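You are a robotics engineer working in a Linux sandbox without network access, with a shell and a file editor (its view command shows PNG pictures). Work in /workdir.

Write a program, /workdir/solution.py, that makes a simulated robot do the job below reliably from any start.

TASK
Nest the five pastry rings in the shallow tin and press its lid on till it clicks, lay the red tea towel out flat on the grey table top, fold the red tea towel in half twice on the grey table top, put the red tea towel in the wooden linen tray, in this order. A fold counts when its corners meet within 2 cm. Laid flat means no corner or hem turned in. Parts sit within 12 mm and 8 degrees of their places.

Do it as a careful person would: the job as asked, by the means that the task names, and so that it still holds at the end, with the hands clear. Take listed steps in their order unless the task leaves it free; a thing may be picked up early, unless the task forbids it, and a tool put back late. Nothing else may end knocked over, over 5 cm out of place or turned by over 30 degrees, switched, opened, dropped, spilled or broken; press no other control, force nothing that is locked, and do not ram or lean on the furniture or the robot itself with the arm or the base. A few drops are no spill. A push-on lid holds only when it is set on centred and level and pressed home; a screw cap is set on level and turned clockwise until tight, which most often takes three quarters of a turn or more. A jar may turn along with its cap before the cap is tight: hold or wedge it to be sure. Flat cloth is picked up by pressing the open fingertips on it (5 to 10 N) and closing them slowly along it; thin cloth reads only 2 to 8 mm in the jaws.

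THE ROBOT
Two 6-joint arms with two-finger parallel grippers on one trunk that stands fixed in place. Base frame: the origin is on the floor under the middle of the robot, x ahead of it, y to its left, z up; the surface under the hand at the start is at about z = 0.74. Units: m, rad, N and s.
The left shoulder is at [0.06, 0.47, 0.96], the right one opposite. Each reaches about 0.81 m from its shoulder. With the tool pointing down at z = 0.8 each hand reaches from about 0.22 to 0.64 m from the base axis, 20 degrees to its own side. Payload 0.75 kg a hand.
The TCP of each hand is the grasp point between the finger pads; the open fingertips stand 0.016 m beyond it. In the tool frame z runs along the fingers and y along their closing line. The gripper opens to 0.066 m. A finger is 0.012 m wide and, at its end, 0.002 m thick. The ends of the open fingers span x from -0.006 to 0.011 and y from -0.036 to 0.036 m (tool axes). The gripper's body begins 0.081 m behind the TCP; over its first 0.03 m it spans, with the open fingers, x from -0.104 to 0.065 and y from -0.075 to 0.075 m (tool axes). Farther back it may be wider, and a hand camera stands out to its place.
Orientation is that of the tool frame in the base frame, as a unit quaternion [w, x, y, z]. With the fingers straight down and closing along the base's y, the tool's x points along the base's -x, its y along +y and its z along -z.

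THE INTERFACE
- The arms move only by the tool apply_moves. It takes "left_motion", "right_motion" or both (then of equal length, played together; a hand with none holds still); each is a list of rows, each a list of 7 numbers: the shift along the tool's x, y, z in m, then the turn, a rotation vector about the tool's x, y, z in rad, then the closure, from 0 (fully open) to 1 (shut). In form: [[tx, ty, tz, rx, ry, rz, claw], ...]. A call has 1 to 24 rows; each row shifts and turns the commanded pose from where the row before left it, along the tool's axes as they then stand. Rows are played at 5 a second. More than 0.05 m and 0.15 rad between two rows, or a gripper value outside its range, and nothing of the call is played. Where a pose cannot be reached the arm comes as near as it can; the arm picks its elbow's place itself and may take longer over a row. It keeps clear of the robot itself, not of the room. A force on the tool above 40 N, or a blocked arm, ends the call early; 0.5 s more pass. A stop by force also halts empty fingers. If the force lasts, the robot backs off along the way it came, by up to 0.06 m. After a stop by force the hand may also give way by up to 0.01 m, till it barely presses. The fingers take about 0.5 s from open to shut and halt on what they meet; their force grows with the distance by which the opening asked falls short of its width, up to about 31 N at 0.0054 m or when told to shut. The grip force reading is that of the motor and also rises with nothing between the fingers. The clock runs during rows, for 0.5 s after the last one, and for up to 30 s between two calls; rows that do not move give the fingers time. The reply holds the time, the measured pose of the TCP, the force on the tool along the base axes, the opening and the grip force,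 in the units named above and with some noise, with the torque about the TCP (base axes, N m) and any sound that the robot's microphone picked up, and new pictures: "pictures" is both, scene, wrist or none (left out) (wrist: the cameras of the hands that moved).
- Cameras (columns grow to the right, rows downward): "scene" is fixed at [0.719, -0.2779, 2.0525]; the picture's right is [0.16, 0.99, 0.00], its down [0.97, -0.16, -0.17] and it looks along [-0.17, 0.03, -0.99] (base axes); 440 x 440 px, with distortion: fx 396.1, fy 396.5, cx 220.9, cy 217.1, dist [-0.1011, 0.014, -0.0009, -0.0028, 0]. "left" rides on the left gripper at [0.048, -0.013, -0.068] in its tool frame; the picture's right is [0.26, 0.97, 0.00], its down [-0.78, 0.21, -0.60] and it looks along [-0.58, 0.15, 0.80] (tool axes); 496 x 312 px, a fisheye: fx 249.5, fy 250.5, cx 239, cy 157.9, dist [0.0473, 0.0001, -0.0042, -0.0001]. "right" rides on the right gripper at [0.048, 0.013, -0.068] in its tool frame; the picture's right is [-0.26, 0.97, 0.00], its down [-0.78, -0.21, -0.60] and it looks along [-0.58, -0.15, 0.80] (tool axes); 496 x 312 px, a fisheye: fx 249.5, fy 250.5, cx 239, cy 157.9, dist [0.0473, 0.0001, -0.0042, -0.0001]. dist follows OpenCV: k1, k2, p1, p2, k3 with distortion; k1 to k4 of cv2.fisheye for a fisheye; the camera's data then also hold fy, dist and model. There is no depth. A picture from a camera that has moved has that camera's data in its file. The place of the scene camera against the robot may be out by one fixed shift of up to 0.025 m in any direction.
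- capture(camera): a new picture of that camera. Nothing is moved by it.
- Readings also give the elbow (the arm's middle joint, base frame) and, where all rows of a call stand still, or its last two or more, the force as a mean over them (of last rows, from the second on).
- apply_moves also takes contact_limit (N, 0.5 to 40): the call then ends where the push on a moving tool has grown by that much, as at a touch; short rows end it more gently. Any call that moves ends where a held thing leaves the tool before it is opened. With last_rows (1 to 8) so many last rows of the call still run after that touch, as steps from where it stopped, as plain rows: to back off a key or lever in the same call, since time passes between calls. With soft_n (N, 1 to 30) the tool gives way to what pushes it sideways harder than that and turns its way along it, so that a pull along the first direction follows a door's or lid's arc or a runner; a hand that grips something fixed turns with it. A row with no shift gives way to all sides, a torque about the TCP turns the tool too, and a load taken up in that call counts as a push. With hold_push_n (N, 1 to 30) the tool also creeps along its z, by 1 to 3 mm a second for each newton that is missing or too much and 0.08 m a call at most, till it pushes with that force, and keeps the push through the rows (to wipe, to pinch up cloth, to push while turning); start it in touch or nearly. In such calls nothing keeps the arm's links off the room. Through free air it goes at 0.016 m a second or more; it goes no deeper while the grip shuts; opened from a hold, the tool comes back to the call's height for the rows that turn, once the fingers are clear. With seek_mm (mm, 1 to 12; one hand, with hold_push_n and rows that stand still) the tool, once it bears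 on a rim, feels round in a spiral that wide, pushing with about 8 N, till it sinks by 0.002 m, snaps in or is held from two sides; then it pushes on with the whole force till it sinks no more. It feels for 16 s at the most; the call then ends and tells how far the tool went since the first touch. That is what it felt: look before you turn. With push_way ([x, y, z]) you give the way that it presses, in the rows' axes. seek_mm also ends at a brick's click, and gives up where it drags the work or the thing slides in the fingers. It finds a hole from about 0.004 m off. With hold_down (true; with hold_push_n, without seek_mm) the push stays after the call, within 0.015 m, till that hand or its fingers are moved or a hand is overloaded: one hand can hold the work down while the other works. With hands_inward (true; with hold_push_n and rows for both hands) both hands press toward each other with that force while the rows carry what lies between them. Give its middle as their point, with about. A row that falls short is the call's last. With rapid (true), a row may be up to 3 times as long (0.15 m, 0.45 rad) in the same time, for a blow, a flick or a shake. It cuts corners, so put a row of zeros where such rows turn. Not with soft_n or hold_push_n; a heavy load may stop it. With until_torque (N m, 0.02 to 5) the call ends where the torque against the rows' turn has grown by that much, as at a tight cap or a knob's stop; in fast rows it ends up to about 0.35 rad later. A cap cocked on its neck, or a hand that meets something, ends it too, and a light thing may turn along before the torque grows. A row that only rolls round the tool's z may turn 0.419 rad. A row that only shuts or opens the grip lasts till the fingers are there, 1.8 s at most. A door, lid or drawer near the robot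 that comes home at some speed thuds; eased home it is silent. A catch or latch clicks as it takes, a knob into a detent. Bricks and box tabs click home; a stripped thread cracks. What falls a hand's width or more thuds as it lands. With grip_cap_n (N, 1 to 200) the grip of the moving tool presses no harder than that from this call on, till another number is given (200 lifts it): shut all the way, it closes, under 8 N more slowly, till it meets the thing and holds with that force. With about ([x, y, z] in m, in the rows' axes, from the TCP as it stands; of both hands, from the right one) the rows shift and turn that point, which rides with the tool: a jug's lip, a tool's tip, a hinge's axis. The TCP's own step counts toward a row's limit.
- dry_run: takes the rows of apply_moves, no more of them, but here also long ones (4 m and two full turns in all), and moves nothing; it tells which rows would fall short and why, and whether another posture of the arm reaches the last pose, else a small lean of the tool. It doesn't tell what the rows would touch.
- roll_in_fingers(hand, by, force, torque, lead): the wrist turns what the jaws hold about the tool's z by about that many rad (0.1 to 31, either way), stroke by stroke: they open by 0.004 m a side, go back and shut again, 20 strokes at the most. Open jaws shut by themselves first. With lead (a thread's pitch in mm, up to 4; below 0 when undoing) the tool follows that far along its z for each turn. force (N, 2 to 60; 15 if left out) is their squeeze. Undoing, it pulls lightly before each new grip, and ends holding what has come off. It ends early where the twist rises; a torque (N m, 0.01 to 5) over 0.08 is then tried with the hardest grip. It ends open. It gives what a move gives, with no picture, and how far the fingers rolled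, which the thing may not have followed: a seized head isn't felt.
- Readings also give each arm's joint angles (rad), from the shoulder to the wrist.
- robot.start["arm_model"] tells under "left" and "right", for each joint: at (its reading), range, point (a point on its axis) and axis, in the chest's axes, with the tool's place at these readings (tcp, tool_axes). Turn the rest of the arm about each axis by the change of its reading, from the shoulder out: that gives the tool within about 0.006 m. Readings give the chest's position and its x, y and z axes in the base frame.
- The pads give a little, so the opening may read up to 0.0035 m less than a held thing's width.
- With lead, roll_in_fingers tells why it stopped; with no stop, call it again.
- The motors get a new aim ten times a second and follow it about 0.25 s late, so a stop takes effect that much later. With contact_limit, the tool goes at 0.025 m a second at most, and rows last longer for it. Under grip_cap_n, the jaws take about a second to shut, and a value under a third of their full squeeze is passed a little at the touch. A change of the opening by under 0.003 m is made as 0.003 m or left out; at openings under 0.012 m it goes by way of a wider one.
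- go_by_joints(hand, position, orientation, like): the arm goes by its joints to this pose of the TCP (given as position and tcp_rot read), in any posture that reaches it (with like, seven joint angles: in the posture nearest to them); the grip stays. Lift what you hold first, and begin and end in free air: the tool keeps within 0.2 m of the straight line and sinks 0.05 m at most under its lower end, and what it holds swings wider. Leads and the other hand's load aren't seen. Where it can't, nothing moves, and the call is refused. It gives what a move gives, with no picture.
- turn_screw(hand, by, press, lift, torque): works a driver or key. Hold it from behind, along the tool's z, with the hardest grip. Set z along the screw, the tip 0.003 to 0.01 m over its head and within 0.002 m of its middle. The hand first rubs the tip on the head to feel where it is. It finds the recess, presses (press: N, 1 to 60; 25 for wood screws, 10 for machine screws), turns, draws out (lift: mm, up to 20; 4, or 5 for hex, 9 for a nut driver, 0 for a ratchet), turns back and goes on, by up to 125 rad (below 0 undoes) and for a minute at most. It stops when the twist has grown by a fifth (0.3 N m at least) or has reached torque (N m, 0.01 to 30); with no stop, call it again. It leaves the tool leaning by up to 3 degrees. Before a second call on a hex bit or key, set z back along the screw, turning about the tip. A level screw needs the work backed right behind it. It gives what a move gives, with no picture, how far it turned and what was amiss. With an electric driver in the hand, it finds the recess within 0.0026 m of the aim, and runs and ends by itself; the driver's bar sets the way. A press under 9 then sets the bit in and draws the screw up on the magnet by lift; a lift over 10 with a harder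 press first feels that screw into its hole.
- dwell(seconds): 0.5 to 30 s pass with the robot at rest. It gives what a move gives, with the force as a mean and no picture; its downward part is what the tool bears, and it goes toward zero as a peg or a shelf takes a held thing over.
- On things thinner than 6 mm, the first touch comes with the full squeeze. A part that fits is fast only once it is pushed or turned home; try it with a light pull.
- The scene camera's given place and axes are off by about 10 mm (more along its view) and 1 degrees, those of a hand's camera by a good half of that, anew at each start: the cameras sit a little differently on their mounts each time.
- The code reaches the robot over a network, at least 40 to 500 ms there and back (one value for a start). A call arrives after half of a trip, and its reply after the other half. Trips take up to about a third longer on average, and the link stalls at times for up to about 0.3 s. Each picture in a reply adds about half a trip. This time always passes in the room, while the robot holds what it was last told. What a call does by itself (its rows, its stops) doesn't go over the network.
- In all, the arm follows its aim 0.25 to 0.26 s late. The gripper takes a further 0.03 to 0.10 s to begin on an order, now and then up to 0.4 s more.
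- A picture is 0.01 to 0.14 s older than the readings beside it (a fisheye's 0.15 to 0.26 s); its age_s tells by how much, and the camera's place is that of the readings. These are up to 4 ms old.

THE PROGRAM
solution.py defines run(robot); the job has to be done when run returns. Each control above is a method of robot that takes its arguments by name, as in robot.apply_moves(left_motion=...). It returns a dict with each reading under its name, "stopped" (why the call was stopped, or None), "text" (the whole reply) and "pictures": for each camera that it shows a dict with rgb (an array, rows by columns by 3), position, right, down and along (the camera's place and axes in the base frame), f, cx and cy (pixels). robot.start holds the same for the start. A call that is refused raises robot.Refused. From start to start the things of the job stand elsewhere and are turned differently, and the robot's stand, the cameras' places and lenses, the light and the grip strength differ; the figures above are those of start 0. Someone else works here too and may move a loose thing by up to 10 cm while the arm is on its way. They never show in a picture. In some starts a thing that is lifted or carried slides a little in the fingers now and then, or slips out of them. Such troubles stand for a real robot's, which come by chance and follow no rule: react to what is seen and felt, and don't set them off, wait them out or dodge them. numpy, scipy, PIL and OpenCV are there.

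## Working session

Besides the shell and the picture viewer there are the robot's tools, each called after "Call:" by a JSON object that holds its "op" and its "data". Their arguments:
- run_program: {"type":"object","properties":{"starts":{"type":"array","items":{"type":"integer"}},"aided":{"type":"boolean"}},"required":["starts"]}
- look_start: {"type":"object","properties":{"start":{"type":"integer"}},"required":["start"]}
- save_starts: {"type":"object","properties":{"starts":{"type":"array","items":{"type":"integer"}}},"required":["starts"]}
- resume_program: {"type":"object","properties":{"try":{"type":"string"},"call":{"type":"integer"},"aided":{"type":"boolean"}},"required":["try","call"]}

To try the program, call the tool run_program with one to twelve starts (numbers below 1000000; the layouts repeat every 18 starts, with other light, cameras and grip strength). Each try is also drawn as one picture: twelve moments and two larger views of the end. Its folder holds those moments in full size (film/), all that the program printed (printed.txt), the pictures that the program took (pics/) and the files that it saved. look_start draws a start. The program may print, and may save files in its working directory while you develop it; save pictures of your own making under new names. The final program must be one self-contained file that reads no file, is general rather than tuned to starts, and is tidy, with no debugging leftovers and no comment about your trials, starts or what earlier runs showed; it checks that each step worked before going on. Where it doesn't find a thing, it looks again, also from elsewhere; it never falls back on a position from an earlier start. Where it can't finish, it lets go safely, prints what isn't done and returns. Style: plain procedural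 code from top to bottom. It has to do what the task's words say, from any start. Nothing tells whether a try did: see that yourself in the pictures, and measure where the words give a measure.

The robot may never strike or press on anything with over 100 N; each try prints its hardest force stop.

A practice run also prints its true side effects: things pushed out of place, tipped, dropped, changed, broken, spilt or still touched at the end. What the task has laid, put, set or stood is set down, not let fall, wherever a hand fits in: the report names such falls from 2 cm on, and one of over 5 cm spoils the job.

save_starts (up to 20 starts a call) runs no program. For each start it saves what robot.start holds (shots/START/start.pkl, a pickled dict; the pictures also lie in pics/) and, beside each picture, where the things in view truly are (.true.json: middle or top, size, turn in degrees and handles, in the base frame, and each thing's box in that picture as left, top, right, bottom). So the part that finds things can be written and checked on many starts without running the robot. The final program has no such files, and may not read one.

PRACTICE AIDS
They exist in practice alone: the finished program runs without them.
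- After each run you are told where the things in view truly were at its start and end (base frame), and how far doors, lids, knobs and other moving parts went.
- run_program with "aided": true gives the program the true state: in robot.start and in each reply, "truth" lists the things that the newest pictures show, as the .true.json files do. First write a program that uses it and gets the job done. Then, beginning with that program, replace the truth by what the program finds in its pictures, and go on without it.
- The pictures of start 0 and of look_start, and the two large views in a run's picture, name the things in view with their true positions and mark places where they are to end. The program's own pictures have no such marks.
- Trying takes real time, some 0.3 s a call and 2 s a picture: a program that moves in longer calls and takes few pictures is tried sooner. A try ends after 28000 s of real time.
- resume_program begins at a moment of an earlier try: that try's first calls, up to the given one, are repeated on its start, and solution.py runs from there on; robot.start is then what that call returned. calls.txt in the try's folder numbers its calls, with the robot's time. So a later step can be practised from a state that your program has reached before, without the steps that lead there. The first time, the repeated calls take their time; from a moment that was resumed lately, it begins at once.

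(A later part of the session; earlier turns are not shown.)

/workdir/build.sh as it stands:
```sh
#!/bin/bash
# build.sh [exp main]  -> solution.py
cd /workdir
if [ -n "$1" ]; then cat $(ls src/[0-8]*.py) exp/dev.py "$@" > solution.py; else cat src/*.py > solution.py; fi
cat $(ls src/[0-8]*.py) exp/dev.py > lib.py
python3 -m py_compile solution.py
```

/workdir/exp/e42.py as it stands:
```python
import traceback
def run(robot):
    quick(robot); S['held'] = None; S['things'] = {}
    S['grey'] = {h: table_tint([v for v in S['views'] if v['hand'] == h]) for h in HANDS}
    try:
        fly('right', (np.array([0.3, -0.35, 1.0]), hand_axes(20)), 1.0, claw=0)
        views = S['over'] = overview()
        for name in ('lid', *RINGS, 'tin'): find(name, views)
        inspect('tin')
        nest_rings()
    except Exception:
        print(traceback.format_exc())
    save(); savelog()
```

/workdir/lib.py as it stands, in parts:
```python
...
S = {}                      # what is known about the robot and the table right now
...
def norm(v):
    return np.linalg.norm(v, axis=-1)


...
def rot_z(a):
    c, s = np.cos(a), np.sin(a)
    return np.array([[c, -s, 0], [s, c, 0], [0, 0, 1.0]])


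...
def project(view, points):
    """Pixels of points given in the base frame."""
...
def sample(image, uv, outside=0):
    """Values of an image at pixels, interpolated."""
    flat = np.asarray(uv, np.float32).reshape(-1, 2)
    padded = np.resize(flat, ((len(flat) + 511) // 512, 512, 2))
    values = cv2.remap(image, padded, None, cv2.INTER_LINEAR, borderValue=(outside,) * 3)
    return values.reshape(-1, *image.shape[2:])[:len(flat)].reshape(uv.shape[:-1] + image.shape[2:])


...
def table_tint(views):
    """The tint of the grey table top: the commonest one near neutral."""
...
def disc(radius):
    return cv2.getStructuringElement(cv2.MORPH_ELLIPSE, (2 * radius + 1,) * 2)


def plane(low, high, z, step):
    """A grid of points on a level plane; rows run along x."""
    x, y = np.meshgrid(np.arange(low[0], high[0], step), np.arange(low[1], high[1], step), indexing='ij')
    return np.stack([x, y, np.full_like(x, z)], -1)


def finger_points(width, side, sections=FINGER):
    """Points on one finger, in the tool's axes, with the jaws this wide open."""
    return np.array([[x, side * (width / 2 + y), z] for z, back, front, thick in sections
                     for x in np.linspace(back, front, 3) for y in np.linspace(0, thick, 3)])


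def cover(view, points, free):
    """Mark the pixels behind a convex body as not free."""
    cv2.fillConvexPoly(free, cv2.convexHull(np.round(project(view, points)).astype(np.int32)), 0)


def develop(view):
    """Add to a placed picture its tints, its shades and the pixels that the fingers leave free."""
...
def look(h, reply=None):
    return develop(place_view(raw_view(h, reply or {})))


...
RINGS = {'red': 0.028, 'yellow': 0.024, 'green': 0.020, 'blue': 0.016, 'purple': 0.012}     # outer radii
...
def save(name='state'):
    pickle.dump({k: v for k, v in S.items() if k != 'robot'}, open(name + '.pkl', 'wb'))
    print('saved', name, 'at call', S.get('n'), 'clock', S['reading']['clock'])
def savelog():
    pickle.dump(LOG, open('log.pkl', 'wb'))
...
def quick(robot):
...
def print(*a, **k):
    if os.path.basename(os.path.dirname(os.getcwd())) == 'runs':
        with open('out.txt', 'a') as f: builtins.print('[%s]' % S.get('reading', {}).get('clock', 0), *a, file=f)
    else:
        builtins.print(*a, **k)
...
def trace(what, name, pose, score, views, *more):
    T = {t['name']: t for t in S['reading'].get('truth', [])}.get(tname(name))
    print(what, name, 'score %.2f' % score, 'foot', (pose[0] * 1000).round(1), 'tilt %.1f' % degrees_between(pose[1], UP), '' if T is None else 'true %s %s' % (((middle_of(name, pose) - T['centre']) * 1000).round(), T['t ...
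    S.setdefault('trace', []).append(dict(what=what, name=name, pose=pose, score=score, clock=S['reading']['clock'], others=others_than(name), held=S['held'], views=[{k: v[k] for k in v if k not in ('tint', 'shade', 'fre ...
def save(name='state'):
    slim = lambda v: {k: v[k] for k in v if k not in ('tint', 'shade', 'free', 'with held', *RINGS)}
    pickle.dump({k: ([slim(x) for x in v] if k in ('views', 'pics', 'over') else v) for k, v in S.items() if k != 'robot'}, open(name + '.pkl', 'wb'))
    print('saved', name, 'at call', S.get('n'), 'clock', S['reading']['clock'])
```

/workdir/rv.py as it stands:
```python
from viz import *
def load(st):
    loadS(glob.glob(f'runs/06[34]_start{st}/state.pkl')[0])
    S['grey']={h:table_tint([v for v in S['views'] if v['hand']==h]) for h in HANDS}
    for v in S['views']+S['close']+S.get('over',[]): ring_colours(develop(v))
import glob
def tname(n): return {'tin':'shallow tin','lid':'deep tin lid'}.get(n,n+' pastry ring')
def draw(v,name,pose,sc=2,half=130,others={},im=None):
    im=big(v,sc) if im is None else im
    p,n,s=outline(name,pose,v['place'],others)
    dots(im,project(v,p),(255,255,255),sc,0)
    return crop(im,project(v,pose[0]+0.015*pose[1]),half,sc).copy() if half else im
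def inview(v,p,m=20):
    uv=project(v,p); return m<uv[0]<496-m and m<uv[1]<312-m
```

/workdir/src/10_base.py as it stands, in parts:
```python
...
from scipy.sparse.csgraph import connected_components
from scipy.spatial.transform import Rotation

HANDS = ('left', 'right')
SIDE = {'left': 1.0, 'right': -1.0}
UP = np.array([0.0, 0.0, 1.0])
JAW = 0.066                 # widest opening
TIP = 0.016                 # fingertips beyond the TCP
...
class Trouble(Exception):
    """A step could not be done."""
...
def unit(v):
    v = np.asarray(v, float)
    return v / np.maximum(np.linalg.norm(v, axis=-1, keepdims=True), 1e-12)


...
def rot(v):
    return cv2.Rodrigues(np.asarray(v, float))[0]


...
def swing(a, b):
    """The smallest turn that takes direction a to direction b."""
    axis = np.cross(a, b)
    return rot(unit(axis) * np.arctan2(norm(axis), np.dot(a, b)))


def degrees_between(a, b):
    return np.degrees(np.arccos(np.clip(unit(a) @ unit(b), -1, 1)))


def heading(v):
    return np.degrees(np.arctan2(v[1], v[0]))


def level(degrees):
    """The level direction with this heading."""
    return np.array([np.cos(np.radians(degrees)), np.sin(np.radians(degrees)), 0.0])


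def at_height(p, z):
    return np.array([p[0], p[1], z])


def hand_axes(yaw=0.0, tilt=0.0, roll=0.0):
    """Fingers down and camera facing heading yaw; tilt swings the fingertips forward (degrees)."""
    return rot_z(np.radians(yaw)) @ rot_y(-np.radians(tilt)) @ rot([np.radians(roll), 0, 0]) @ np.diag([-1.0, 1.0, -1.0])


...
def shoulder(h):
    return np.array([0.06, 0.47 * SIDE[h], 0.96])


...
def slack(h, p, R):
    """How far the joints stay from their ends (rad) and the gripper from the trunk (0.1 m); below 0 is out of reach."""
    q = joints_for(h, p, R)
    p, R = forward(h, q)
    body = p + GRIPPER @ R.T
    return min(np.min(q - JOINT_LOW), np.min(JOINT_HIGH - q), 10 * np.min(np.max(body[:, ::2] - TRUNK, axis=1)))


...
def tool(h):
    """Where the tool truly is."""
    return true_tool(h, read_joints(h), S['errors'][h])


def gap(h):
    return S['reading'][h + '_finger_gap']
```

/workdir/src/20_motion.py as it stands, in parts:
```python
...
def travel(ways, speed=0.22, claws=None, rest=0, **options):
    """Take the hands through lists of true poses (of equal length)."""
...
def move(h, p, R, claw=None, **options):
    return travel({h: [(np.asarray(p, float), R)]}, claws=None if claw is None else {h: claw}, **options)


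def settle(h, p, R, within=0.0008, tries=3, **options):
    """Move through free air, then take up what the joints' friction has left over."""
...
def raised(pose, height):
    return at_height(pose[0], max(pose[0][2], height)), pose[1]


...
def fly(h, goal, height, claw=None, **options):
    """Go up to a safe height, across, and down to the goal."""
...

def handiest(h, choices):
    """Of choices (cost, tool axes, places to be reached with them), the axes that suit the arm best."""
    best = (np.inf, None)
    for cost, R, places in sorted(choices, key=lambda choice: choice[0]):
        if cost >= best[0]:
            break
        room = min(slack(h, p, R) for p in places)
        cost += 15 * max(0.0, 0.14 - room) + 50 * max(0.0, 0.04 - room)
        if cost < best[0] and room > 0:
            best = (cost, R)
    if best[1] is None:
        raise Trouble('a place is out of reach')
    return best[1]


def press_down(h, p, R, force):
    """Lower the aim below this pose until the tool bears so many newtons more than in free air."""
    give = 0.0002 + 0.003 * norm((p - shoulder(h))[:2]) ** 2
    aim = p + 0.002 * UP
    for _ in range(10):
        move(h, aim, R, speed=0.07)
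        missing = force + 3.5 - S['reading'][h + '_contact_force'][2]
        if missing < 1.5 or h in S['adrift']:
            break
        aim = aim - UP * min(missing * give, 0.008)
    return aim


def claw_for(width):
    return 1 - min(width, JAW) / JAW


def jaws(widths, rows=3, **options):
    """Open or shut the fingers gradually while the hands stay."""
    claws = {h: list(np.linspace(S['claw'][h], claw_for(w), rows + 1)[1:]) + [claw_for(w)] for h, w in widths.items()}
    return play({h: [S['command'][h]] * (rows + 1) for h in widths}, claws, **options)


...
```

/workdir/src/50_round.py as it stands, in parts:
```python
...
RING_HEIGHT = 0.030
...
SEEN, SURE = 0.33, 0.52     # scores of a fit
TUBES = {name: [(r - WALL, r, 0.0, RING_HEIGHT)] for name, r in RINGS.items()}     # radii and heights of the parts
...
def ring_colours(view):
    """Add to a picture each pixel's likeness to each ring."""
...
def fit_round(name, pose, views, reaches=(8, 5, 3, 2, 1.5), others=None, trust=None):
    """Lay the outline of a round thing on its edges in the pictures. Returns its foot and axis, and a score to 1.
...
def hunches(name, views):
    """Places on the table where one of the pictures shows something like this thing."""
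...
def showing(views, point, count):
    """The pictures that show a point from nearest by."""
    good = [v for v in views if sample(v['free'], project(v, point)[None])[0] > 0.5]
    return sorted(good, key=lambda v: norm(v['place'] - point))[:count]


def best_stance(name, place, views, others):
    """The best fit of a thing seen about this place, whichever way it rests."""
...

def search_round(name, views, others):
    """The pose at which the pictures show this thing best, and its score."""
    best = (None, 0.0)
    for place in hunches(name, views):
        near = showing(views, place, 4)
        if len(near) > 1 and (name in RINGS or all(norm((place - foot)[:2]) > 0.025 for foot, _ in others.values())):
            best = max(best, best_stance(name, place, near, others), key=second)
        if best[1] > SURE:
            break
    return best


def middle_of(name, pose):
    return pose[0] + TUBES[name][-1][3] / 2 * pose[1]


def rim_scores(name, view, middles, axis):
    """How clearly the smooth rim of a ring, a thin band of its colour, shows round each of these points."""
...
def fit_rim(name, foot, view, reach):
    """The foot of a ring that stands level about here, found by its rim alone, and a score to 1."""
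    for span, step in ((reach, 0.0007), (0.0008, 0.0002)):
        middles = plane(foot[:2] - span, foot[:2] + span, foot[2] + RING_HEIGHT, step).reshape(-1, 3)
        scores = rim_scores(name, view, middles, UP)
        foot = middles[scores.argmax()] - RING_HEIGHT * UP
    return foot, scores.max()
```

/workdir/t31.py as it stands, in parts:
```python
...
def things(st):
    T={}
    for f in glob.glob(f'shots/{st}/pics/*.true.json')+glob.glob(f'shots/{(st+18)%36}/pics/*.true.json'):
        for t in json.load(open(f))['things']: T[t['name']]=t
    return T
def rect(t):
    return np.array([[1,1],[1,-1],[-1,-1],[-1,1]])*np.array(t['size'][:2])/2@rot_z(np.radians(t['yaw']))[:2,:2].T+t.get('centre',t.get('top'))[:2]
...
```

View /workdir/v/a.png

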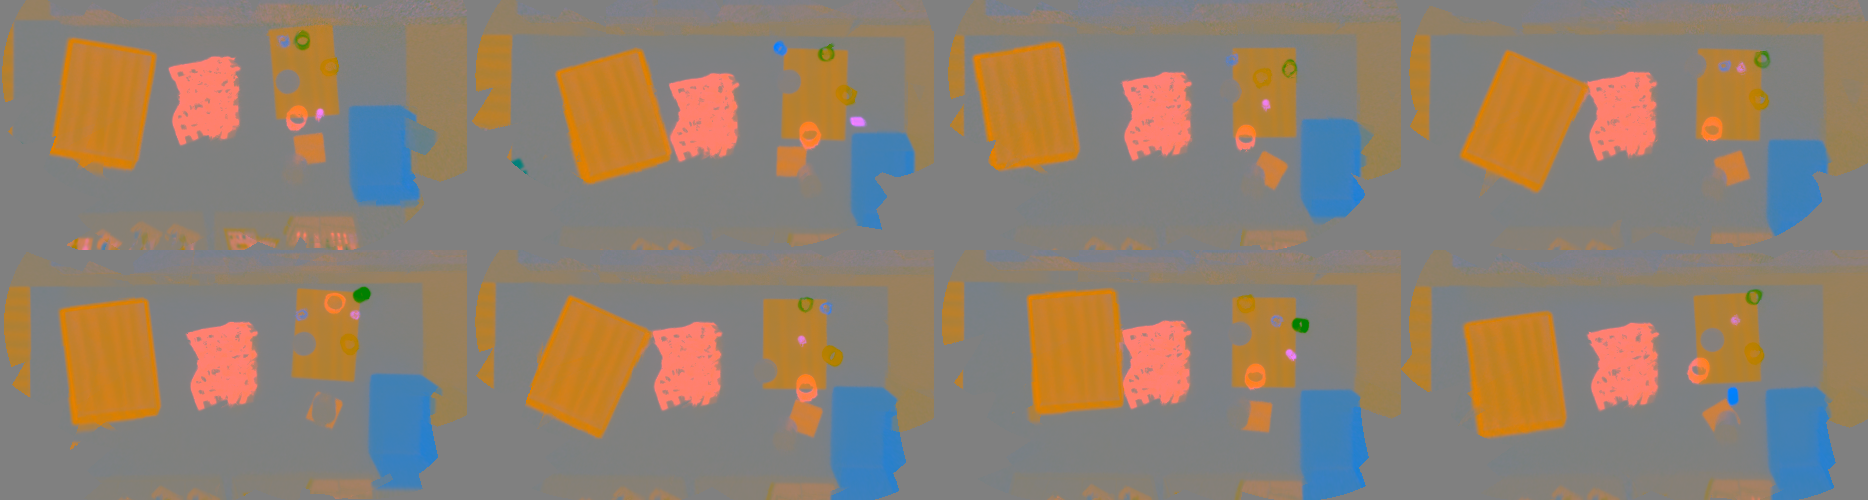

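```bash
cd /workdir && cat > src/45_table.py <<'E'


# ---------------------------------------------------------------- seeing the board, the tray and the tub

TABLE = 0.740
BOARD = np.array([0.270, 0.190, 0.012])
TRAY = np.array([0.340, 0.260, 0.035])
TUB_TOP = 0.805
CORNERS = np.array([[1, 1], [1, -1], [-1, -1], [-1, 1]]) / 2


def mosaic(views, points, layer, share=50):
    """What the pictures show at these points: of those that see a point, the value at this percentile."""
    stack = []
    for view in views:
        uv = project(view, points)
        seen = (sample(view['free'], uv) > 0.99) & (norm(points - view['place']) < 0.55)
        stack.append(np.where(seen, sample(layer(view), uv), np.inf))
    stack = np.sort(stack, axis=0)
    count = np.isfinite(stack).sum(0)
    values = np.take_along_axis(stack, (np.maximum(count - 1, 0) * share // 100)[None], 0)[0]
    return np.where(count > 0, values, 0).astype(np.float32)


def woodiness(view):
    red, blue = view['tint'][..., 0], view['tint'][..., 1]
    return np.clip(np.minimum(red / 0.15, -blue / 0.22), 0, 1) * np.clip((-blue - 0.6 * red) / 0.08, 0, 1)


def blueness(view):
    return np.clip(np.minimum(-view['tint'][..., 0], view['tint'][..., 1]) / 0.1, 0, 1)


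def inside(slab, points):
    """How far points lie within the edges of a rectangle (middle, heading, size)."""
    middle, yaw, size = slab
    return np.min(size[:2] / 2 - np.abs(((points - middle) @ rot_z(np.radians(yaw)))[..., :2]), axis=-1)


def slab_corners(slab):
    middle, yaw, size = slab
    return middle + np.c_[CORNERS * size[:2], np.zeros(4)] @ rot_z(np.radians(yaw)).T


def find_slab(size, views, low, high):
    """The wooden rectangle of this size within these bounds, or None."""
    step = 0.003
    points = plane(low, high, TABLE + size[2], step)
    wood = mosaic(views, points, woodiness)
    patch = plane((-0.24, -0.24), (0.241, 0.241), 0, step)
    best = (0.0, None)
    for yaw in np.arange(-90, 90, 1.5):
        depth = inside((np.zeros(3), yaw, size), patch)
        within, without = (np.clip(1 - np.abs(depth - d) / 0.008, 0, 1) for d in (0.008, -0.008))
        answer = cv2.filter2D(wood, -1, (within / within.sum() - without / without.sum()).astype(np.float32),
                              borderType=cv2.BORDER_CONSTANT)
        if answer.max() > best[0]:
            best = (answer.max(), (points[np.unravel_index(answer.argmax(), answer.shape)], yaw, size))
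    return best[1] if best[0] > 0.5 else None


def find_tub(views):
    """Points on the top of the blue tub, which the left hand has to keep clear of."""
    points = plane((0.3, 0.2), (0.8, 0.6), TUB_TOP - 0.003, 0.004)
    blue = (mosaic(views, points, blueness, 20) > 0.5).astype(np.uint8)
    return points[cv2.morphologyEx(blue, cv2.MORPH_OPEN, disc(6)) > 0]
E
sed -i 's/return best\[1\] if best\[0\] > 0.5 else None/S["dbg"] = best[0]; return best[1] if best[0] > 0.5 else None/' src/45_table.py; ./build.sh exp/e42.py; sed -i 's/S\["dbg"\] = best\[0\]; //' src/45_table.py
cat > t58.py <<'E'
from rv import *
from t31 import things,rect
for st in list(range(36,54)):
    load(st); T=things(st%18); t0=time.time()
    b=find_slab(BOARD,S['views'],(0.1,-0.1),(0.7,0.5)); sb=S['dbg']; tr=find_slab(TRAY,S['views'],(0.1,-0.8),(0.8,-0.1)); s2=S['dbg']; tub=find_tub(S['views'])
    e=lambda s,t: ((s[0][:2]-t['centre'][:2])*1000).round().tolist()+[round((s[1]-t['yaw']+180)%180-90,1)]
    r=rect(T['linen tray'])
    print(st,'board %.2f'%sb,e(b,T['pastry board']),'tray %.2f'%s2,e(tr,T['wooden linen tray']),'tub',tub.min(0)[:2].round(3),r.min(0).round(3),len(tub),'%.1fs'%(time.time()-t0),[(n,round(1000*norm(tub[:,:2]-T[tname(n)]['centre'][:2]).min())) for n in ('lid',*RINGS) if norm(tub[:,:2]-T[tname(n)]['centre'][:2]).min()<0.1])
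print(T['linen tray'])
E
python3 t58.py
```

```text
36 board 0.79 [2.0, -1.0, np.float64(-0.5)] tray 0.92 [4.0, 2.0, np.float64(1.0)] tub [0.416 0.244] [ 0.216 -0.641] 2600 2.4s [('purple', 85)]
37 board 0.83 [4.0, -5.0, np.float64(0.0)] tray 0.93 [-2.0, -1.0, np.float64(-1.0)] tub [0.46  0.288] [ 0.246 -0.615] 2566 2.4s [('blue', 29)]
38 board 0.84 [4.0, 3.0, np.float64(1.0)] tray 0.96 [6.0, 2.0, np.float64(0.5)] tub [0.42 0.26] [ 0.217 -0.581] 2828 2.4s [('blue', 62)]
39 board 0.85 [3.0, 0.0, np.float64(0.0)] tray 0.96 [3.0, 2.0, np.float64(0.0)] tub [0.436 0.26 ] [ 0.214 -0.573] 2645 1.7s [('lid', 94)]
40 board 0.86 [-3.0, 6.0, np.float64(1.5)] tray 0.81 [0.0, 10.0, np.float64(1.0)] tub [0.476 0.292] [ 0.283 -0.605] 2793 2.5s []
41 board 0.80 [6.0, -2.0, np.float64(0.5)] tray 0.97 [1.0, -2.0, np.float64(0.5)] tub [0.464 0.332] [ 0.246 -0.521] 2294 2.5s [('purple', 12)]
42 board 0.69 [6.0, -1.0, np.float64(-0.5)] tray 0.93 [3.0, -1.0, np.float64(1.0)] tub [0.464 0.292] [ 0.259 -0.636] 2830 2.5s [('blue', 69)]
43 board 0.74 [-2.0, 4.0, np.float64(1.5)] tray 0.93 [11.0, 5.0, np.float64(1.5)] tub [0.468 0.304] [ 0.241 -0.623] 3060 2.5s [('purple', 55)]
44 board 0.87 [6.0, -3.0, np.float64(-0.5)] tray 0.96 [3.0, -1.0, np.float64(0.0)] tub [0.484 0.328] [ 0.227 -0.596] 2364 2.5s [('green', 62), ('purple', 50)]
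45 board 0.77 [-2.0, 4.0, np.float64(0.0)] tray 0.92 [1.0, 4.0, np.float64(0.0)] tub [0.432 0.288] [ 0.23 -0.67] 2780 2.5s []
46 board 0.76 [0.0, -1.0, np.float64(0.5)] tray 0.96 [-1.0, 0.0, np.float64(0.0)] tub [0.48 0.28] [ 0.255 -0.608] 2949 2.3s []
47 board 0.76 [7.0, -1.0, np.float64(-1.0)] tray 0.91 [4.0, 0.0, np.float64(-0.5)] tub [0.488 0.276] [ 0.273 -0.609] 2943 2.3s [('lid', 66), ('red', 89)]
48 board 0.72 [-2.0, 2.0, np.float64(-0.5)] tray 0.90 [-1.0, 4.0, np.float64(1.5)] tub [0.436 0.296] [ 0.249 -0.611] 2938 2.5s []
49 board 0.82 [-2.0, -2.0, np.float64(0.0)] tray 0.93 [-7.0, -3.0, np.float64(0.0)] tub [0.464 0.288] [ 0.266 -0.589] 2841 2.5s [('lid', 67), ('purple', 60)]
50 board 0.83 [2.0, 7.0, np.float64(1.0)] tray 0.97 [7.0, 5.0, np.float64(1.0)] tub [0.46 0.3 ] [ 0.236 -0.498] 2817 2.5s []
51 board 0.75 [4.0, -5.0, np.float64(0.0)] tray 0.92 [-4.0, -4.0, np.float64(-1.0)] tub [0.472 0.276] [ 0.247 -0.614] 2840 2.3s [('red', 77), ('yellow', 87)]
52 board 0.83 [2.0, 5.0, np.float64(2.0)] tray 0.95 [8.0, 6.0, np.float64(1.0)] tub [0.48  0.288] [ 0.265 -0.565] 2875 1.7s [('purple', 83)]
53 board 0.75 [-2.0, 1.0, np.float64(0.0)] tray 0.97 [-9.0, 2.0, np.float64(-0.5)] tub [0.484 0.284] [ 0.229 -0.514] 2823 1.6s []
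{'name': 'linen tray', 'top': [0.403, -0.376, 0.746], 'size': [0.248, 0.328], 'yaw': -85.0}
```

```bash
cd /workdir && python3 - <<'E'
import re
s=open('src/45_table.py').read()
s=s[:s.index('def find_tub')]+'''def find_tub(views):
    """The ground that the blue tub covers, as points that the left hand has to keep clear of."""
    top, foot = (plane((0.3, 0.2), (0.8, 0.6), z, 0.004) for z in (TUB_TOP - 0.003, TABLE + 0.01))
    blue = np.minimum(mosaic(views, top, blueness, 20), mosaic(views, foot, blueness, 20)) > 0.5
    covered = cv2.dilate(cv2.morphologyEx(blue.astype(np.uint8), cv2.MORPH_OPEN, disc(6)), disc(1))
    return cKDTree(top[covered > 0, :2])
'''
open('src/45_table.py','w').write(s)
s=open('src/10_base.py').read()
s=s.replace("from scipy.spatial.transform import Rotation","from scipy.spatial import cKDTree\nfrom scipy.spatial.transform import Rotation")
open('src/10_base.py','w').write(s)
s=open('src/20_motion.py').read()
a=s.index('def handiest'); b=s.index('def press_down')
s=s[:a]+'''def handiest(h, choices, hindrance=None):
    """Of choices (cost, pose, more places to be reached with its axes), the pose that suits the arm best."""
    best = (np.inf, None)
    for cost, (p, R), places in sorted(choices, key=lambda choice: choice[0]):
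        if cost >= best[0]:
            break
        room = min(slack(h, place, R) for place in (p, *places))
        cost += 15 * max(0.0, 0.14 - room) + 50 * max(0.0, 0.04 - room)
        if cost < best[0] and room > 0:
            best = min(best, (cost + (hindrance(p, R) if hindrance else 0), (p, R)), key=lambda choice: choice[0])
    if best[1] is None:
        raise Trouble('a place is out of reach')
    return best[1]


'''+s[b:]
open('src/20_motion.py','w').write(s)
s=open('src/50_round.py').read()
a=s.index('def search_round'); b=s.index('def middle_of')
s=s[:a]+'''def search_round(name, views, others):
    """Poses at which the pictures show something like this thing, with their scores, the best first."""
    found = []
    for place in hunches(name, views):
        near = showing(views, place, 4)
        if near and (name in RINGS or all(norm((place - foot)[:2]) > 0.025 for foot, _ in others.values())):
            pose, score = best_stance(name, place, near, others)
            found.append((pose, score * (1.0 if len(near) > 1 else 0.8)))
            if found[-1][1] > SURE:
                break
    return sorted(found, key=second, reverse=True)


'''+s[b:]
open('src/50_round.py','w').write(s)
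E
cat > src/60_nest.py <<'E'


# ---------------------------------------------------------------- nesting the rings and closing the tin

ARM = 'left'                # the arm on whose side they lie
PAD_X = 0.0035              # the middle of the finger pads in the tool's x
ABOVE_ALL = 0.835           # a height of the TCP at which the empty hand clears the things
CARRY = 0.803               # a height of its foot at which a carried thing clears the others
TIN_FLOOR = 0.004
LID_SEAT = 0.006            # where the lid's edge comes to rest on the tin
KNOB = (0.047, 0.022)       # height and width
BODY = np.array([[x, y, z] for z, back, side in ((-0.081, -0.104, 0.075), (-0.06, 0.035, 0.03))
                 for x in np.linspace(back, 0.065, 5) for y in np.linspace(-side, side, 5)])
OVERVIEW = [(0.27, 0.29, 0, -20), (0.27, 0.17, -20, -20), (0.27, 0.05, -20, -20), (0.37, 0.11, -20, -20),
            (0.42, 0.17, -40, -20), (0.52, 0.17, -40, 0), (0.57, 0.23, 20, -10), (0.45, 0.30, 10, -15)]


def viewing(h, point, R, distance):
    """Where the TCP is when its camera sees this point well, just above the fingers."""
    return point - R @ (S['mount'][h][0] + distance * unit([-0.47, 0.1 * SIDE[h], 0.88]))


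def held_pose(view=None):
    p, R = view['tool'] if view else tool(ARM)
    return p + R @ S['held'][1], R @ S['held'][2]


def picture(reply=None):
    """A picture from the working hand; what that hand holds is masked."""
    view = ring_colours(look(ARM, reply))
    view['with held'] = view['free'].copy()
    if S['held']:
        foot, axis = held_pose(view)
        a = np.linspace(0, 2 * np.pi, 32)
        for _, r, low, high in TUBES[S['held'][0]]:
            hull = [np.c_[(r + 0.001) * np.cos(a), (r + 0.001) * np.sin(a), z + 0 * a] for z in (low, high)]
            cover(view, foot + np.concatenate(hull) @ swing(UP, axis).T, view['free'])
    return view


def safe_height():
    """How high the TCP has to be for the hand, and what it holds, to pass over the things."""
    if not S['held']:
        return ABOVE_ALL
    return max(ABOVE_ALL, CARRY + norm(S['held'][1]))


def fly_and_look(pose, **options):
    return picture(fly(ARM, pose, safe_height(), rest=2, pictures='wrist', **options))


def overview(shift=0.0):
    views = []
    for x, y, yaw, tilt in OVERVIEW:
        R = hand_axes(yaw + 400 * shift, tilt)
        views.append(fly_and_look((viewing(ARM, np.array([x + abs(shift) / 2, y + shift, 0.75]), R, 0.27), R)))
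    return views


def others_than(*names):
    held = S['held'][:1] if S['held'] else ()
    return {name: pose for name, pose in S['things'].items() if name not in names + held}


def nested(name):
    if name not in S['things'] or 'tin' not in S['things'] or S['held'] and S['held'][0] == name:
        return False
    (foot, axis), (base, up) = S['things'][name], S['things']['tin']
    return (norm((foot - base)[:2]) < 0.011 and abs(foot[2] - base[2] - TIN_FLOOR) < 0.0045
            and degrees_between(axis, up) < 7)


def note(name, pose):
    """Keep where a thing is; the rings in the tin go along with it."""
    if name == 'tin' and name in S['things'] and norm(pose[0] - S['things'][name][0]) > 0.004:
        for ring in list(filter(nested, RINGS)):
            S['things'][ring] = (S['things'][ring][0] + pose[0] - S['things'][name][0], pose[1])
    S['things'][name] = pose


def candidates(name, views):
    """Poses at which these pictures may show a thing. A filled tin is known by its largest ring."""
    if name == 'tin' and nested('red'):
        return [(foot - TIN_FLOOR * axis, axis) for (foot, axis), _ in search_round('red', views, {})[:2]]
    return [pose for pose, score in search_round(name, views, others_than(name))[:3] if score > 0.7 * SEEN]


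def close_look(point, yaw, distance=0.14, tilt=5):
    """A picture of a point from near by, with about this heading and tilt of the hand."""
    choices = []
    for turn in (0, -20, 20, -40, 40, -70, 70):
        for lean in range(-30, 46, 5):
            R = hand_axes(yaw + turn, lean)
            pose = raised((viewing(ARM, point, R, distance), R), safe_height())
            choices.append((abs(turn) / 40 + abs(lean - tilt) / 30, pose, []))
    return fly_and_look(handiest(ARM, choices))


def confirm(name, pose):
    """Look from two sides, near by, whether a thing is about here, and keep where it is if so."""
    place = middle_of(name, pose)
    views = [close_look(place, heading(place - shoulder(ARM)) + turn) for turn in (40, -10)]
    shown = 'red' if name == 'tin' and nested('red') else name
    others = others_than(name, shown) if shown == name else {}
    pose, score = fit_round(shown, (pose[0] + TIN_FLOOR * UP * (shown != name), pose[1]), views,
                            (12, 8, 5, 4, 3, 2, 1.5), others)
    if score < SURE:
        pose, score = max((pose, score), best_stance(shown, middle_of(shown, pose), views, others), key=second)
    trace('confirm', shown, pose, score, views)
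    if min(score - 0.05, fit_round(shown, pose, views[-1:], (1.5,), others)[1]) < SEEN:
        return False
    if shown != name:
        trust = np.diag([0.002, 0.002, 0.0005, 0.01, 0.01, 0.01]) ** 2
        ring, pose = pose, fit_round(name, (pose[0] - TIN_FLOOR * UP, UP), views, (4, 3, 2, 1.5), {shown: pose}, trust)[0]
        note(name, pose)
        note(shown, ring)
        trace('tin', name, pose, score, views)
    else:
        note(name, pose)
    return True


def locate(name):
    """Find out exactly where a thing is; search the table for it if it is not where it was last seen."""
    if name in S['things'] and confirm(name, S['things'][name]):
        return
    for shift in (0.0, 0.05, -0.05):
        for pose in candidates(name, overview(shift)):
            if confirm(name, pose):
                return
    raise Trouble(f'the {name} part was not found')


def hindrance(name, width):
    """A cost, for a pose of the hand, that grows as the fingers or the gripper come near other things."""
    shape = np.r_[finger_points(width, 1), finger_points(width, -1), BODY]

    def cost(p, R):
        points = p + shape @ R.T
        ground = np.where(inside(S['board'], points) > -0.003, TABLE + BOARD[2], TABLE)
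        rooms = [points[:, 2] - ground + 0.003, np.maximum(S['tub'].query(points[:, :2])[0], points[:, 2] - TUB_TOP)]
        for other, (foot, axis) in others_than(name).items():
            along = (points - foot) @ axis
            across = norm(points - foot - along[:, None] * axis)
            rooms.append(np.maximum(across - TUBES[other][0][1], along - TUBES[other][-1][3]))
        return 300 * max(0.0, 0.007 - np.min(rooms)) + 10 * np.mean(np.min(rooms, axis=0) < 0.003)
    return cost


def holding(size):
    return size - 0.0055 < gap(ARM) < size + 0.004


def take(name, grips, size):
    """Grip a thing in the best of these ways (cost, pose) and lift it. True if it is in the hand."""
    foot, axis = S['things'][name]
    out, width = axis if axis[2] > 0.7 else UP, min(JAW, size + 0.015)
    p, R = handiest(ARM, [(cost, pose, [at_height(pose[0], 0.85)]) for cost, pose in grips], hindrance(name, width))
    print('take', name, 'hindrance', hindrance(name, width)(p, R), 'slack', slack(ARM, p, R), 'tilt', degrees_between(-R[:, 2], axis))
    fly(ARM, (p + 0.03 * out, R), ABOVE_ALL, claw=claw_for(width))
    settle(ARM, p + 0.014 * out, R, within=0.0012, tries=2)
    settle(ARM, p, R, within=0.0015, tries=2, speed=0.05)
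    jaws({ARM: size + 0.002}, rows=1)
    jaws({ARM: 0.0}, rows=1)
    p, R = tool(ARM)
    S['held'] = (name, R.T @ (foot - p), R.T @ axis)
    travel({ARM: [(p + 0.012 * out, R), (at_height(p, max(safe_height(), p[2] + 0.02)), R)]}, speed=0.12)
    print('gap', gap(ARM), S['reading'][ARM + '_grip_force'])
    return still_held(size)


def still_held(size):
    """Whether the thing is still in the fingers; they are opened if it is not."""
    if S['held'] and not holding(size):
        S['held'] = None
        jaws({ARM: JAW}, rows=1)
    return bool(S['held'])


def top_grips(name, height, beyond):
    """Grips across a standing thing's axis at this height, the fingertips reaching so far past it."""
    foot, axis = S['things'][name]
    point, grips = foot + height * axis, []
    for turn in range(-105, 106, 15):
        for tilt in range(-30, 50, 5):
            R = swing(UP, axis) @ hand_axes(heading(point - shoulder(ARM)) + turn, tilt)
            grips.append((abs(turn) / 200 + abs(tilt) / 25, (point - R @ [PAD_X, 0, TIP - beyond], R)))
    return grips


def side_grips(name):
    """Grips across a lying ring, near its rim, from which the hand can tip it upright."""
    foot, axis = S['things'][name]
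    point, grips = foot + (RING_HEIGHT - 0.008) * axis, []
    for roll in range(-20, 21, 5):
        for tilt in range(-35, 30, 5):
            R = rot(np.radians(roll) * axis) @ swing(level(heading(axis)), axis) @ hand_axes(heading(axis), tilt)
            grips.append((abs(roll) / 30 + (tilt + 35) / 20, (point - R @ [PAD_X, 0, TIP - 0.004], R)))
    return grips


def measure_held(view, reaches=(10, 6, 4, 3, 2, 1.5)):
    """Find in a picture how the thing sits in the hand. True if it is seen there."""
    name, (p, R) = S['held'][0], view['tool']
    turned = block_diag(R, R)
    trust = turned @ np.diag([0.004, 0.002, 0.003, 0.04, 0.2, 0.1]) ** 2 @ turned.T
    (foot, axis), score = fit_round(name, held_pose(view), [dict(view, free=view['with held'])], reaches, trust=trust)
    trace('held', name, (foot, axis), score, [view], R.T @ (foot - p), R.T @ axis)
    if score > 0.9 * SEEN:
        S['held'] = (name, R.T @ (foot - p), R.T @ axis)
    return score > 0.9 * SEEN


def check_held(view):
    """Measure the held thing, and search wider for it if it has slid in the fingers."""
    return measure_held(view) or measure_held(view, (30, 22, 16, 10, 6, 4, 3, 2, 1.5))


def upright(foot, R):
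    """The tool pose, with axes near R, at which the held thing stands level with its foot here."""
    R = swing(R @ S['held'][2], UP) @ R
    return foot - R @ S['held'][1], R


def placing_axes(foot):
    """The axes with which the hand best sets the held thing down here."""
    poses = {turn: upright(foot, hand_axes(heading(foot - shoulder(ARM)) + turn)) for turn in range(-120, 121, 10)}
    choices = [(abs(turn) / 90, pose, [pose[0] + 0.06 * UP]) for turn, pose in poses.items()]
    return handiest(ARM, choices, hindrance(S['held'][0], gap(ARM) + 0.008))[1]


def let_go(width):
    """Open the fingers and lift them off the thing."""
    jaws({ARM: width}, rows=2)
    S['things'][S['held'][0]] = held_pose()
    S['held'] = None
    p, R = tool(ARM)
    move(ARM, p + 0.018 * UP, R, speed=0.08)
    return picture(move(ARM, p + 0.04 * UP, R, claw=0, rest=1, pictures='wrist'))


def set_aside():
    """Stand the held ring on a free part of the board, leaning as little as the gripper's body allows."""
    name, choices = S['held'][0], []
    check_held(picture())
    for spot in plane((0.28, 0.0), (0.5, 0.4), TABLE + BOARD[2], 0.02).reshape(-1, 3):
        room = min([norm((spot - foot)[:2]) - TUBES[other][0][1] for other, (foot, _) in others_than().items()])
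        if inside(S['board'], spot) < RINGS[name] + 0.015 or room < RINGS[name] + 0.015:
            continue
        for yaw in range(-180, 180, 20):
            R = upright(spot, hand_axes(yaw))[1]
            lean = max(0.0, degrees_between(-R[:, 2], UP) - 55)
            R = rot(np.radians(lean) * unit(np.cross(-R[:, 2], UP))) @ R
            p = spot + (0.001 + RINGS[name] * np.sin(np.radians(lean))) * UP - R @ S['held'][1]
            choices.append((-10 * min(room, 0.07), (p, R), [at_height(p, 0.85)]))
    p, R = handiest(ARM, choices, hindrance(name, gap(ARM) + 0.014))
    print('aside', p, 'tilt', degrees_between(-R[:, 2], UP), 'lean', degrees_between(R @ S['held'][2], UP), hindrance(name, gap(ARM) + 0.014)(p, R))
    fly(ARM, (p + 0.02 * UP, R), safe_height() + 0.02)
    settle(ARM, p + 0.006 * UP, R, tries=1, speed=0.06)
    settle(ARM, p, R, within=0.0015, tries=2, speed=0.04)
    let_go(gap(ARM) + 0.014)
    S['things'][name] = (at_height(S['things'][name][0], TABLE + BOARD[2]), UP)


def stand_up(name):
    """Turn a ring that lies on its side so that its smooth rim is on top."""
    foot, axis = S['things'][name]
    ends, scores = [(foot, axis), (foot + RING_HEIGHT * axis, -axis)], []
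    for foot, axis in ends:
        rim = foot + RING_HEIGHT * axis
        view = close_look(rim, heading(-axis), tilt=15)
        near = rim + plane((-0.002, -0.002), (0.0021, 0.0021), 0, 0.0005).reshape(-1, 3) @ swing(UP, axis).T
        scores.append(rim_scores(name, view, near, axis).max())
        trace('end', name, (foot, axis), scores[-1], [view])
    S['things'][name] = ends[np.argmax(scores)]
    if take(name, side_grips(name), 2 * RINGS[name]):
        set_aside()


def seat_tin():
    """Draw the empty tin onto the board with a fingertip if it rests on the board's edge."""
    for _ in range(3):
        foot, axis = S['things']['tin']
        depth = inside(S['board'], foot)
        print('tin depth', depth, 'tilt', degrees_between(axis, UP))
        if degrees_between(axis, UP) < 6 and (depth > 0.013 or foot[2] < TABLE + BOARD[2] / 2):
            return
        spots = [at_height(foot, TABLE + BOARD[2]) + far * level(way)
                 for far in np.arange(0.01, 0.037, 0.002) for way in range(0, 360, 10)]
        rooms = [min(norm((spot - place)[:2]) - TUBES[other][0][1] - 0.035
                     for other, (place, _) in others_than('tin').items()) for spot in spots]
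        spot = spots[np.argmax([min(inside(S['board'], spot), 0.022) + 3 * min(room - 0.006, 0)
                                - 0.1 * norm(spot - foot) for spot, room in zip(spots, rooms)])]
        way, z = unit((spot - foot) * [1, 1, 0]), TABLE + BOARD[2] + TIN_FLOOR + 0.002
        start, end = at_height(foot + 0.018 * way, z), at_height(spot + 0.0245 * way, z)
        choices = [(abs(turn - 90) / 90, (start - R @ [PAD_X, 0, TIP], R), [])
                   for turn, R in ((turn, hand_axes(heading(way) + side * turn)) for turn in (60, 90, 120) for side in (-1, 1))]
        p, R = handiest(ARM, choices, hindrance('tin', 0.0))
        fly(ARM, (p + 0.03 * UP, R), ABOVE_ALL, claw=1)
        settle(ARM, p, R, within=0.0015, tries=2, speed=0.04)
        move(ARM, p + end - start, R, speed=0.04)
        travel({ARM: [(p + end - start - 0.004 * way + 0.004 * UP, R), (at_height(p + end - start, ABOVE_ALL), R)]}, speed=0.1)
        jaws({ARM: JAW}, rows=1)
        S['things']['tin'] = (spot, UP)
        locate('tin')


def measure_target(name, view, reach):
    """Find the tin, or a ring in it, anew in this picture. True if it is there."""
    foot = S['things'][name][0]
    if name in ('tin', 'red'):
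        trust = np.diag([0.004, 0.004, 0.0007, 0.01, 0.01, 0.01]) ** 2
        reaches = [r for r in (14, 9, 6, 4, 3, 2, 1.5) if r < 1500 * reach]
        (foot, _), score = fit_round(name, (foot, UP), [view], reaches, others_than(name, 'lid'), trust)
    else:
        foot, score = fit_rim(name, foot, view, reach)
    trace('target', name, (foot, UP), score, [view])
    if score > SEEN:
        note(name, (foot, UP))
    return score > SEEN


def line_up(goal, R, size):
    """Bring the held thing's foot to this point, by sight. Returns the last picture."""
    for _ in range(4):
        view = picture(settle(ARM, *upright(goal, R), tries=1, speed=0.07, rest=1, pictures='wrist'))
        if not holding(size) or not measure_held(view, (6, 4, 3, 2, 1.5)) or norm((held_pose()[0] - goal)[:2]) < 0.0012:
            break
    print('off', (held_pose()[0] - goal) * 1000)
    return view


def insert(name, target):
    """Lower the held ring into the tin or the next larger ring, and let it go."""
    size = 2 * RINGS[name]
    for _ in range(5):
        rim = S['things'][target][0] + TUBES[target][-1][3] * UP
        R = placing_axes(rim)
        view = fly_and_look(upright(rim + 0.025 * UP + 0.02 * unit(-R[:, 0] * [1, 1, 0]), R))
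        if not still_held(size):
            return
        if not check_held(view) or degrees_between(R @ S['held'][2], UP) > 40:
            break
        if not measure_target(target, view, 0.01):
            locate('tin')
            continue
        rim = S['things'][target][0] + TUBES[target][-1][3] * UP
        view = line_up(rim + 0.005 * UP, R, size)
        if not still_held(size):
            return
        if norm((held_pose()[0] - rim)[:2]) > 0.003:
            continue
        floor = S['things']['tin'][0][2] + TIN_FLOOR
        p, R = upright(at_height(rim, floor + 0.001), R)
        lowest = np.min((p + np.r_[finger_points(size, 1), finger_points(size, -1)] @ R.T)[:, 2])
        p[2] += max(0.0, rim[2] + 0.002 - lowest)
        settle(ARM, *upright(rim - 0.002 * UP, R), tries=1, speed=0.03)
        print('down', (held_pose()[0] - rim) * 1000, S['reading'][ARM + '_contact_force'])
        move(ARM, p, R, speed=0.04)
        print('down', (tool(ARM)[0] - p) * 1000, S['reading'][ARM + '_contact_force'])
        if tool(ARM)[0][2] < p[2] + 0.004:
            view = let_go(size + 0.008)
            S['things'][name] = (at_height(rim, floor), UP)
            if not measure_target(name, view, 0.005):
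                del S['things'][name]
            return
    set_aside()


def nest_rings():
    order = ['tin', *RINGS]
    for _ in range(14):
        name = next((ring for ring in RINGS if not nested(ring)), None)
        if name is None:
            return
        locate(name)
        if S['things'][name][1][2] < 0.7:
            stand_up(name)
        elif not nested(name) and take(name, top_grips(name, RING_HEIGHT - 0.0045, 0.0045), 2 * RINGS[name]):
            insert(name, order[order.index(name) - 1])
    raise Trouble('the rings would not nest')


def take_stock(survey_views):
    """Find the board, the tub and, roughly, the rings, the tin and the lid."""
    views = [ring_colours(view) for view in survey_views if view['hand'] == ARM] + overview()
    S['board'] = find_slab(BOARD, views, (0.1, -0.1), (0.7, 0.5))
    S['tub'] = find_tub(views)
    for name in (*RINGS, 'tin', 'lid'):
        for pose in candidates(name, views)[:1]:
            S['things'][name] = pose
            trace('found', name, pose, 0, [])
E
cat > exp/e43.py <<'E'
import traceback
def prepare(robot):
    quick(robot); S['held'] = None; S['things'] = {}
    S['grey'] = {h: table_tint([v for v in S['views'] if v['hand'] == h]) for h in HANDS}
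    for v in S['views']: develop(v)
def run(robot):
    prepare(robot)
    try:
        fly('right', (np.array([0.3, -0.35, 1.0]), hand_axes(20)), 1.0, claw=0)
        take_stock(S['views'])
        locate('tin')
        seat_tin()
        nest_rings()
        save('rings')
        locate('tin')
        locate('lid')
        if take('lid', top_grips('lid', KNOB[0], 0.005), KNOB[1]):
            check_held(picture())
            tin = S['things']['tin'][0]
            R = placing_axes(tin)
            for side in (1, -1):
                view = fly_and_look(upright(at_height(tin, CARRY) + side * 0.075 * R[:, 1] + 0.015 * unit(-R[:, 0] * [1, 1, 0]), R))
                check_held(view)
                measure_target('red', view, 0.008)
                measure_target('tin', view, 0.003)
    except Exception:
        print(traceback.format_exc())
    save(); savelog()
E
./build.sh exp/e43.py
```

```text
(no output)
```

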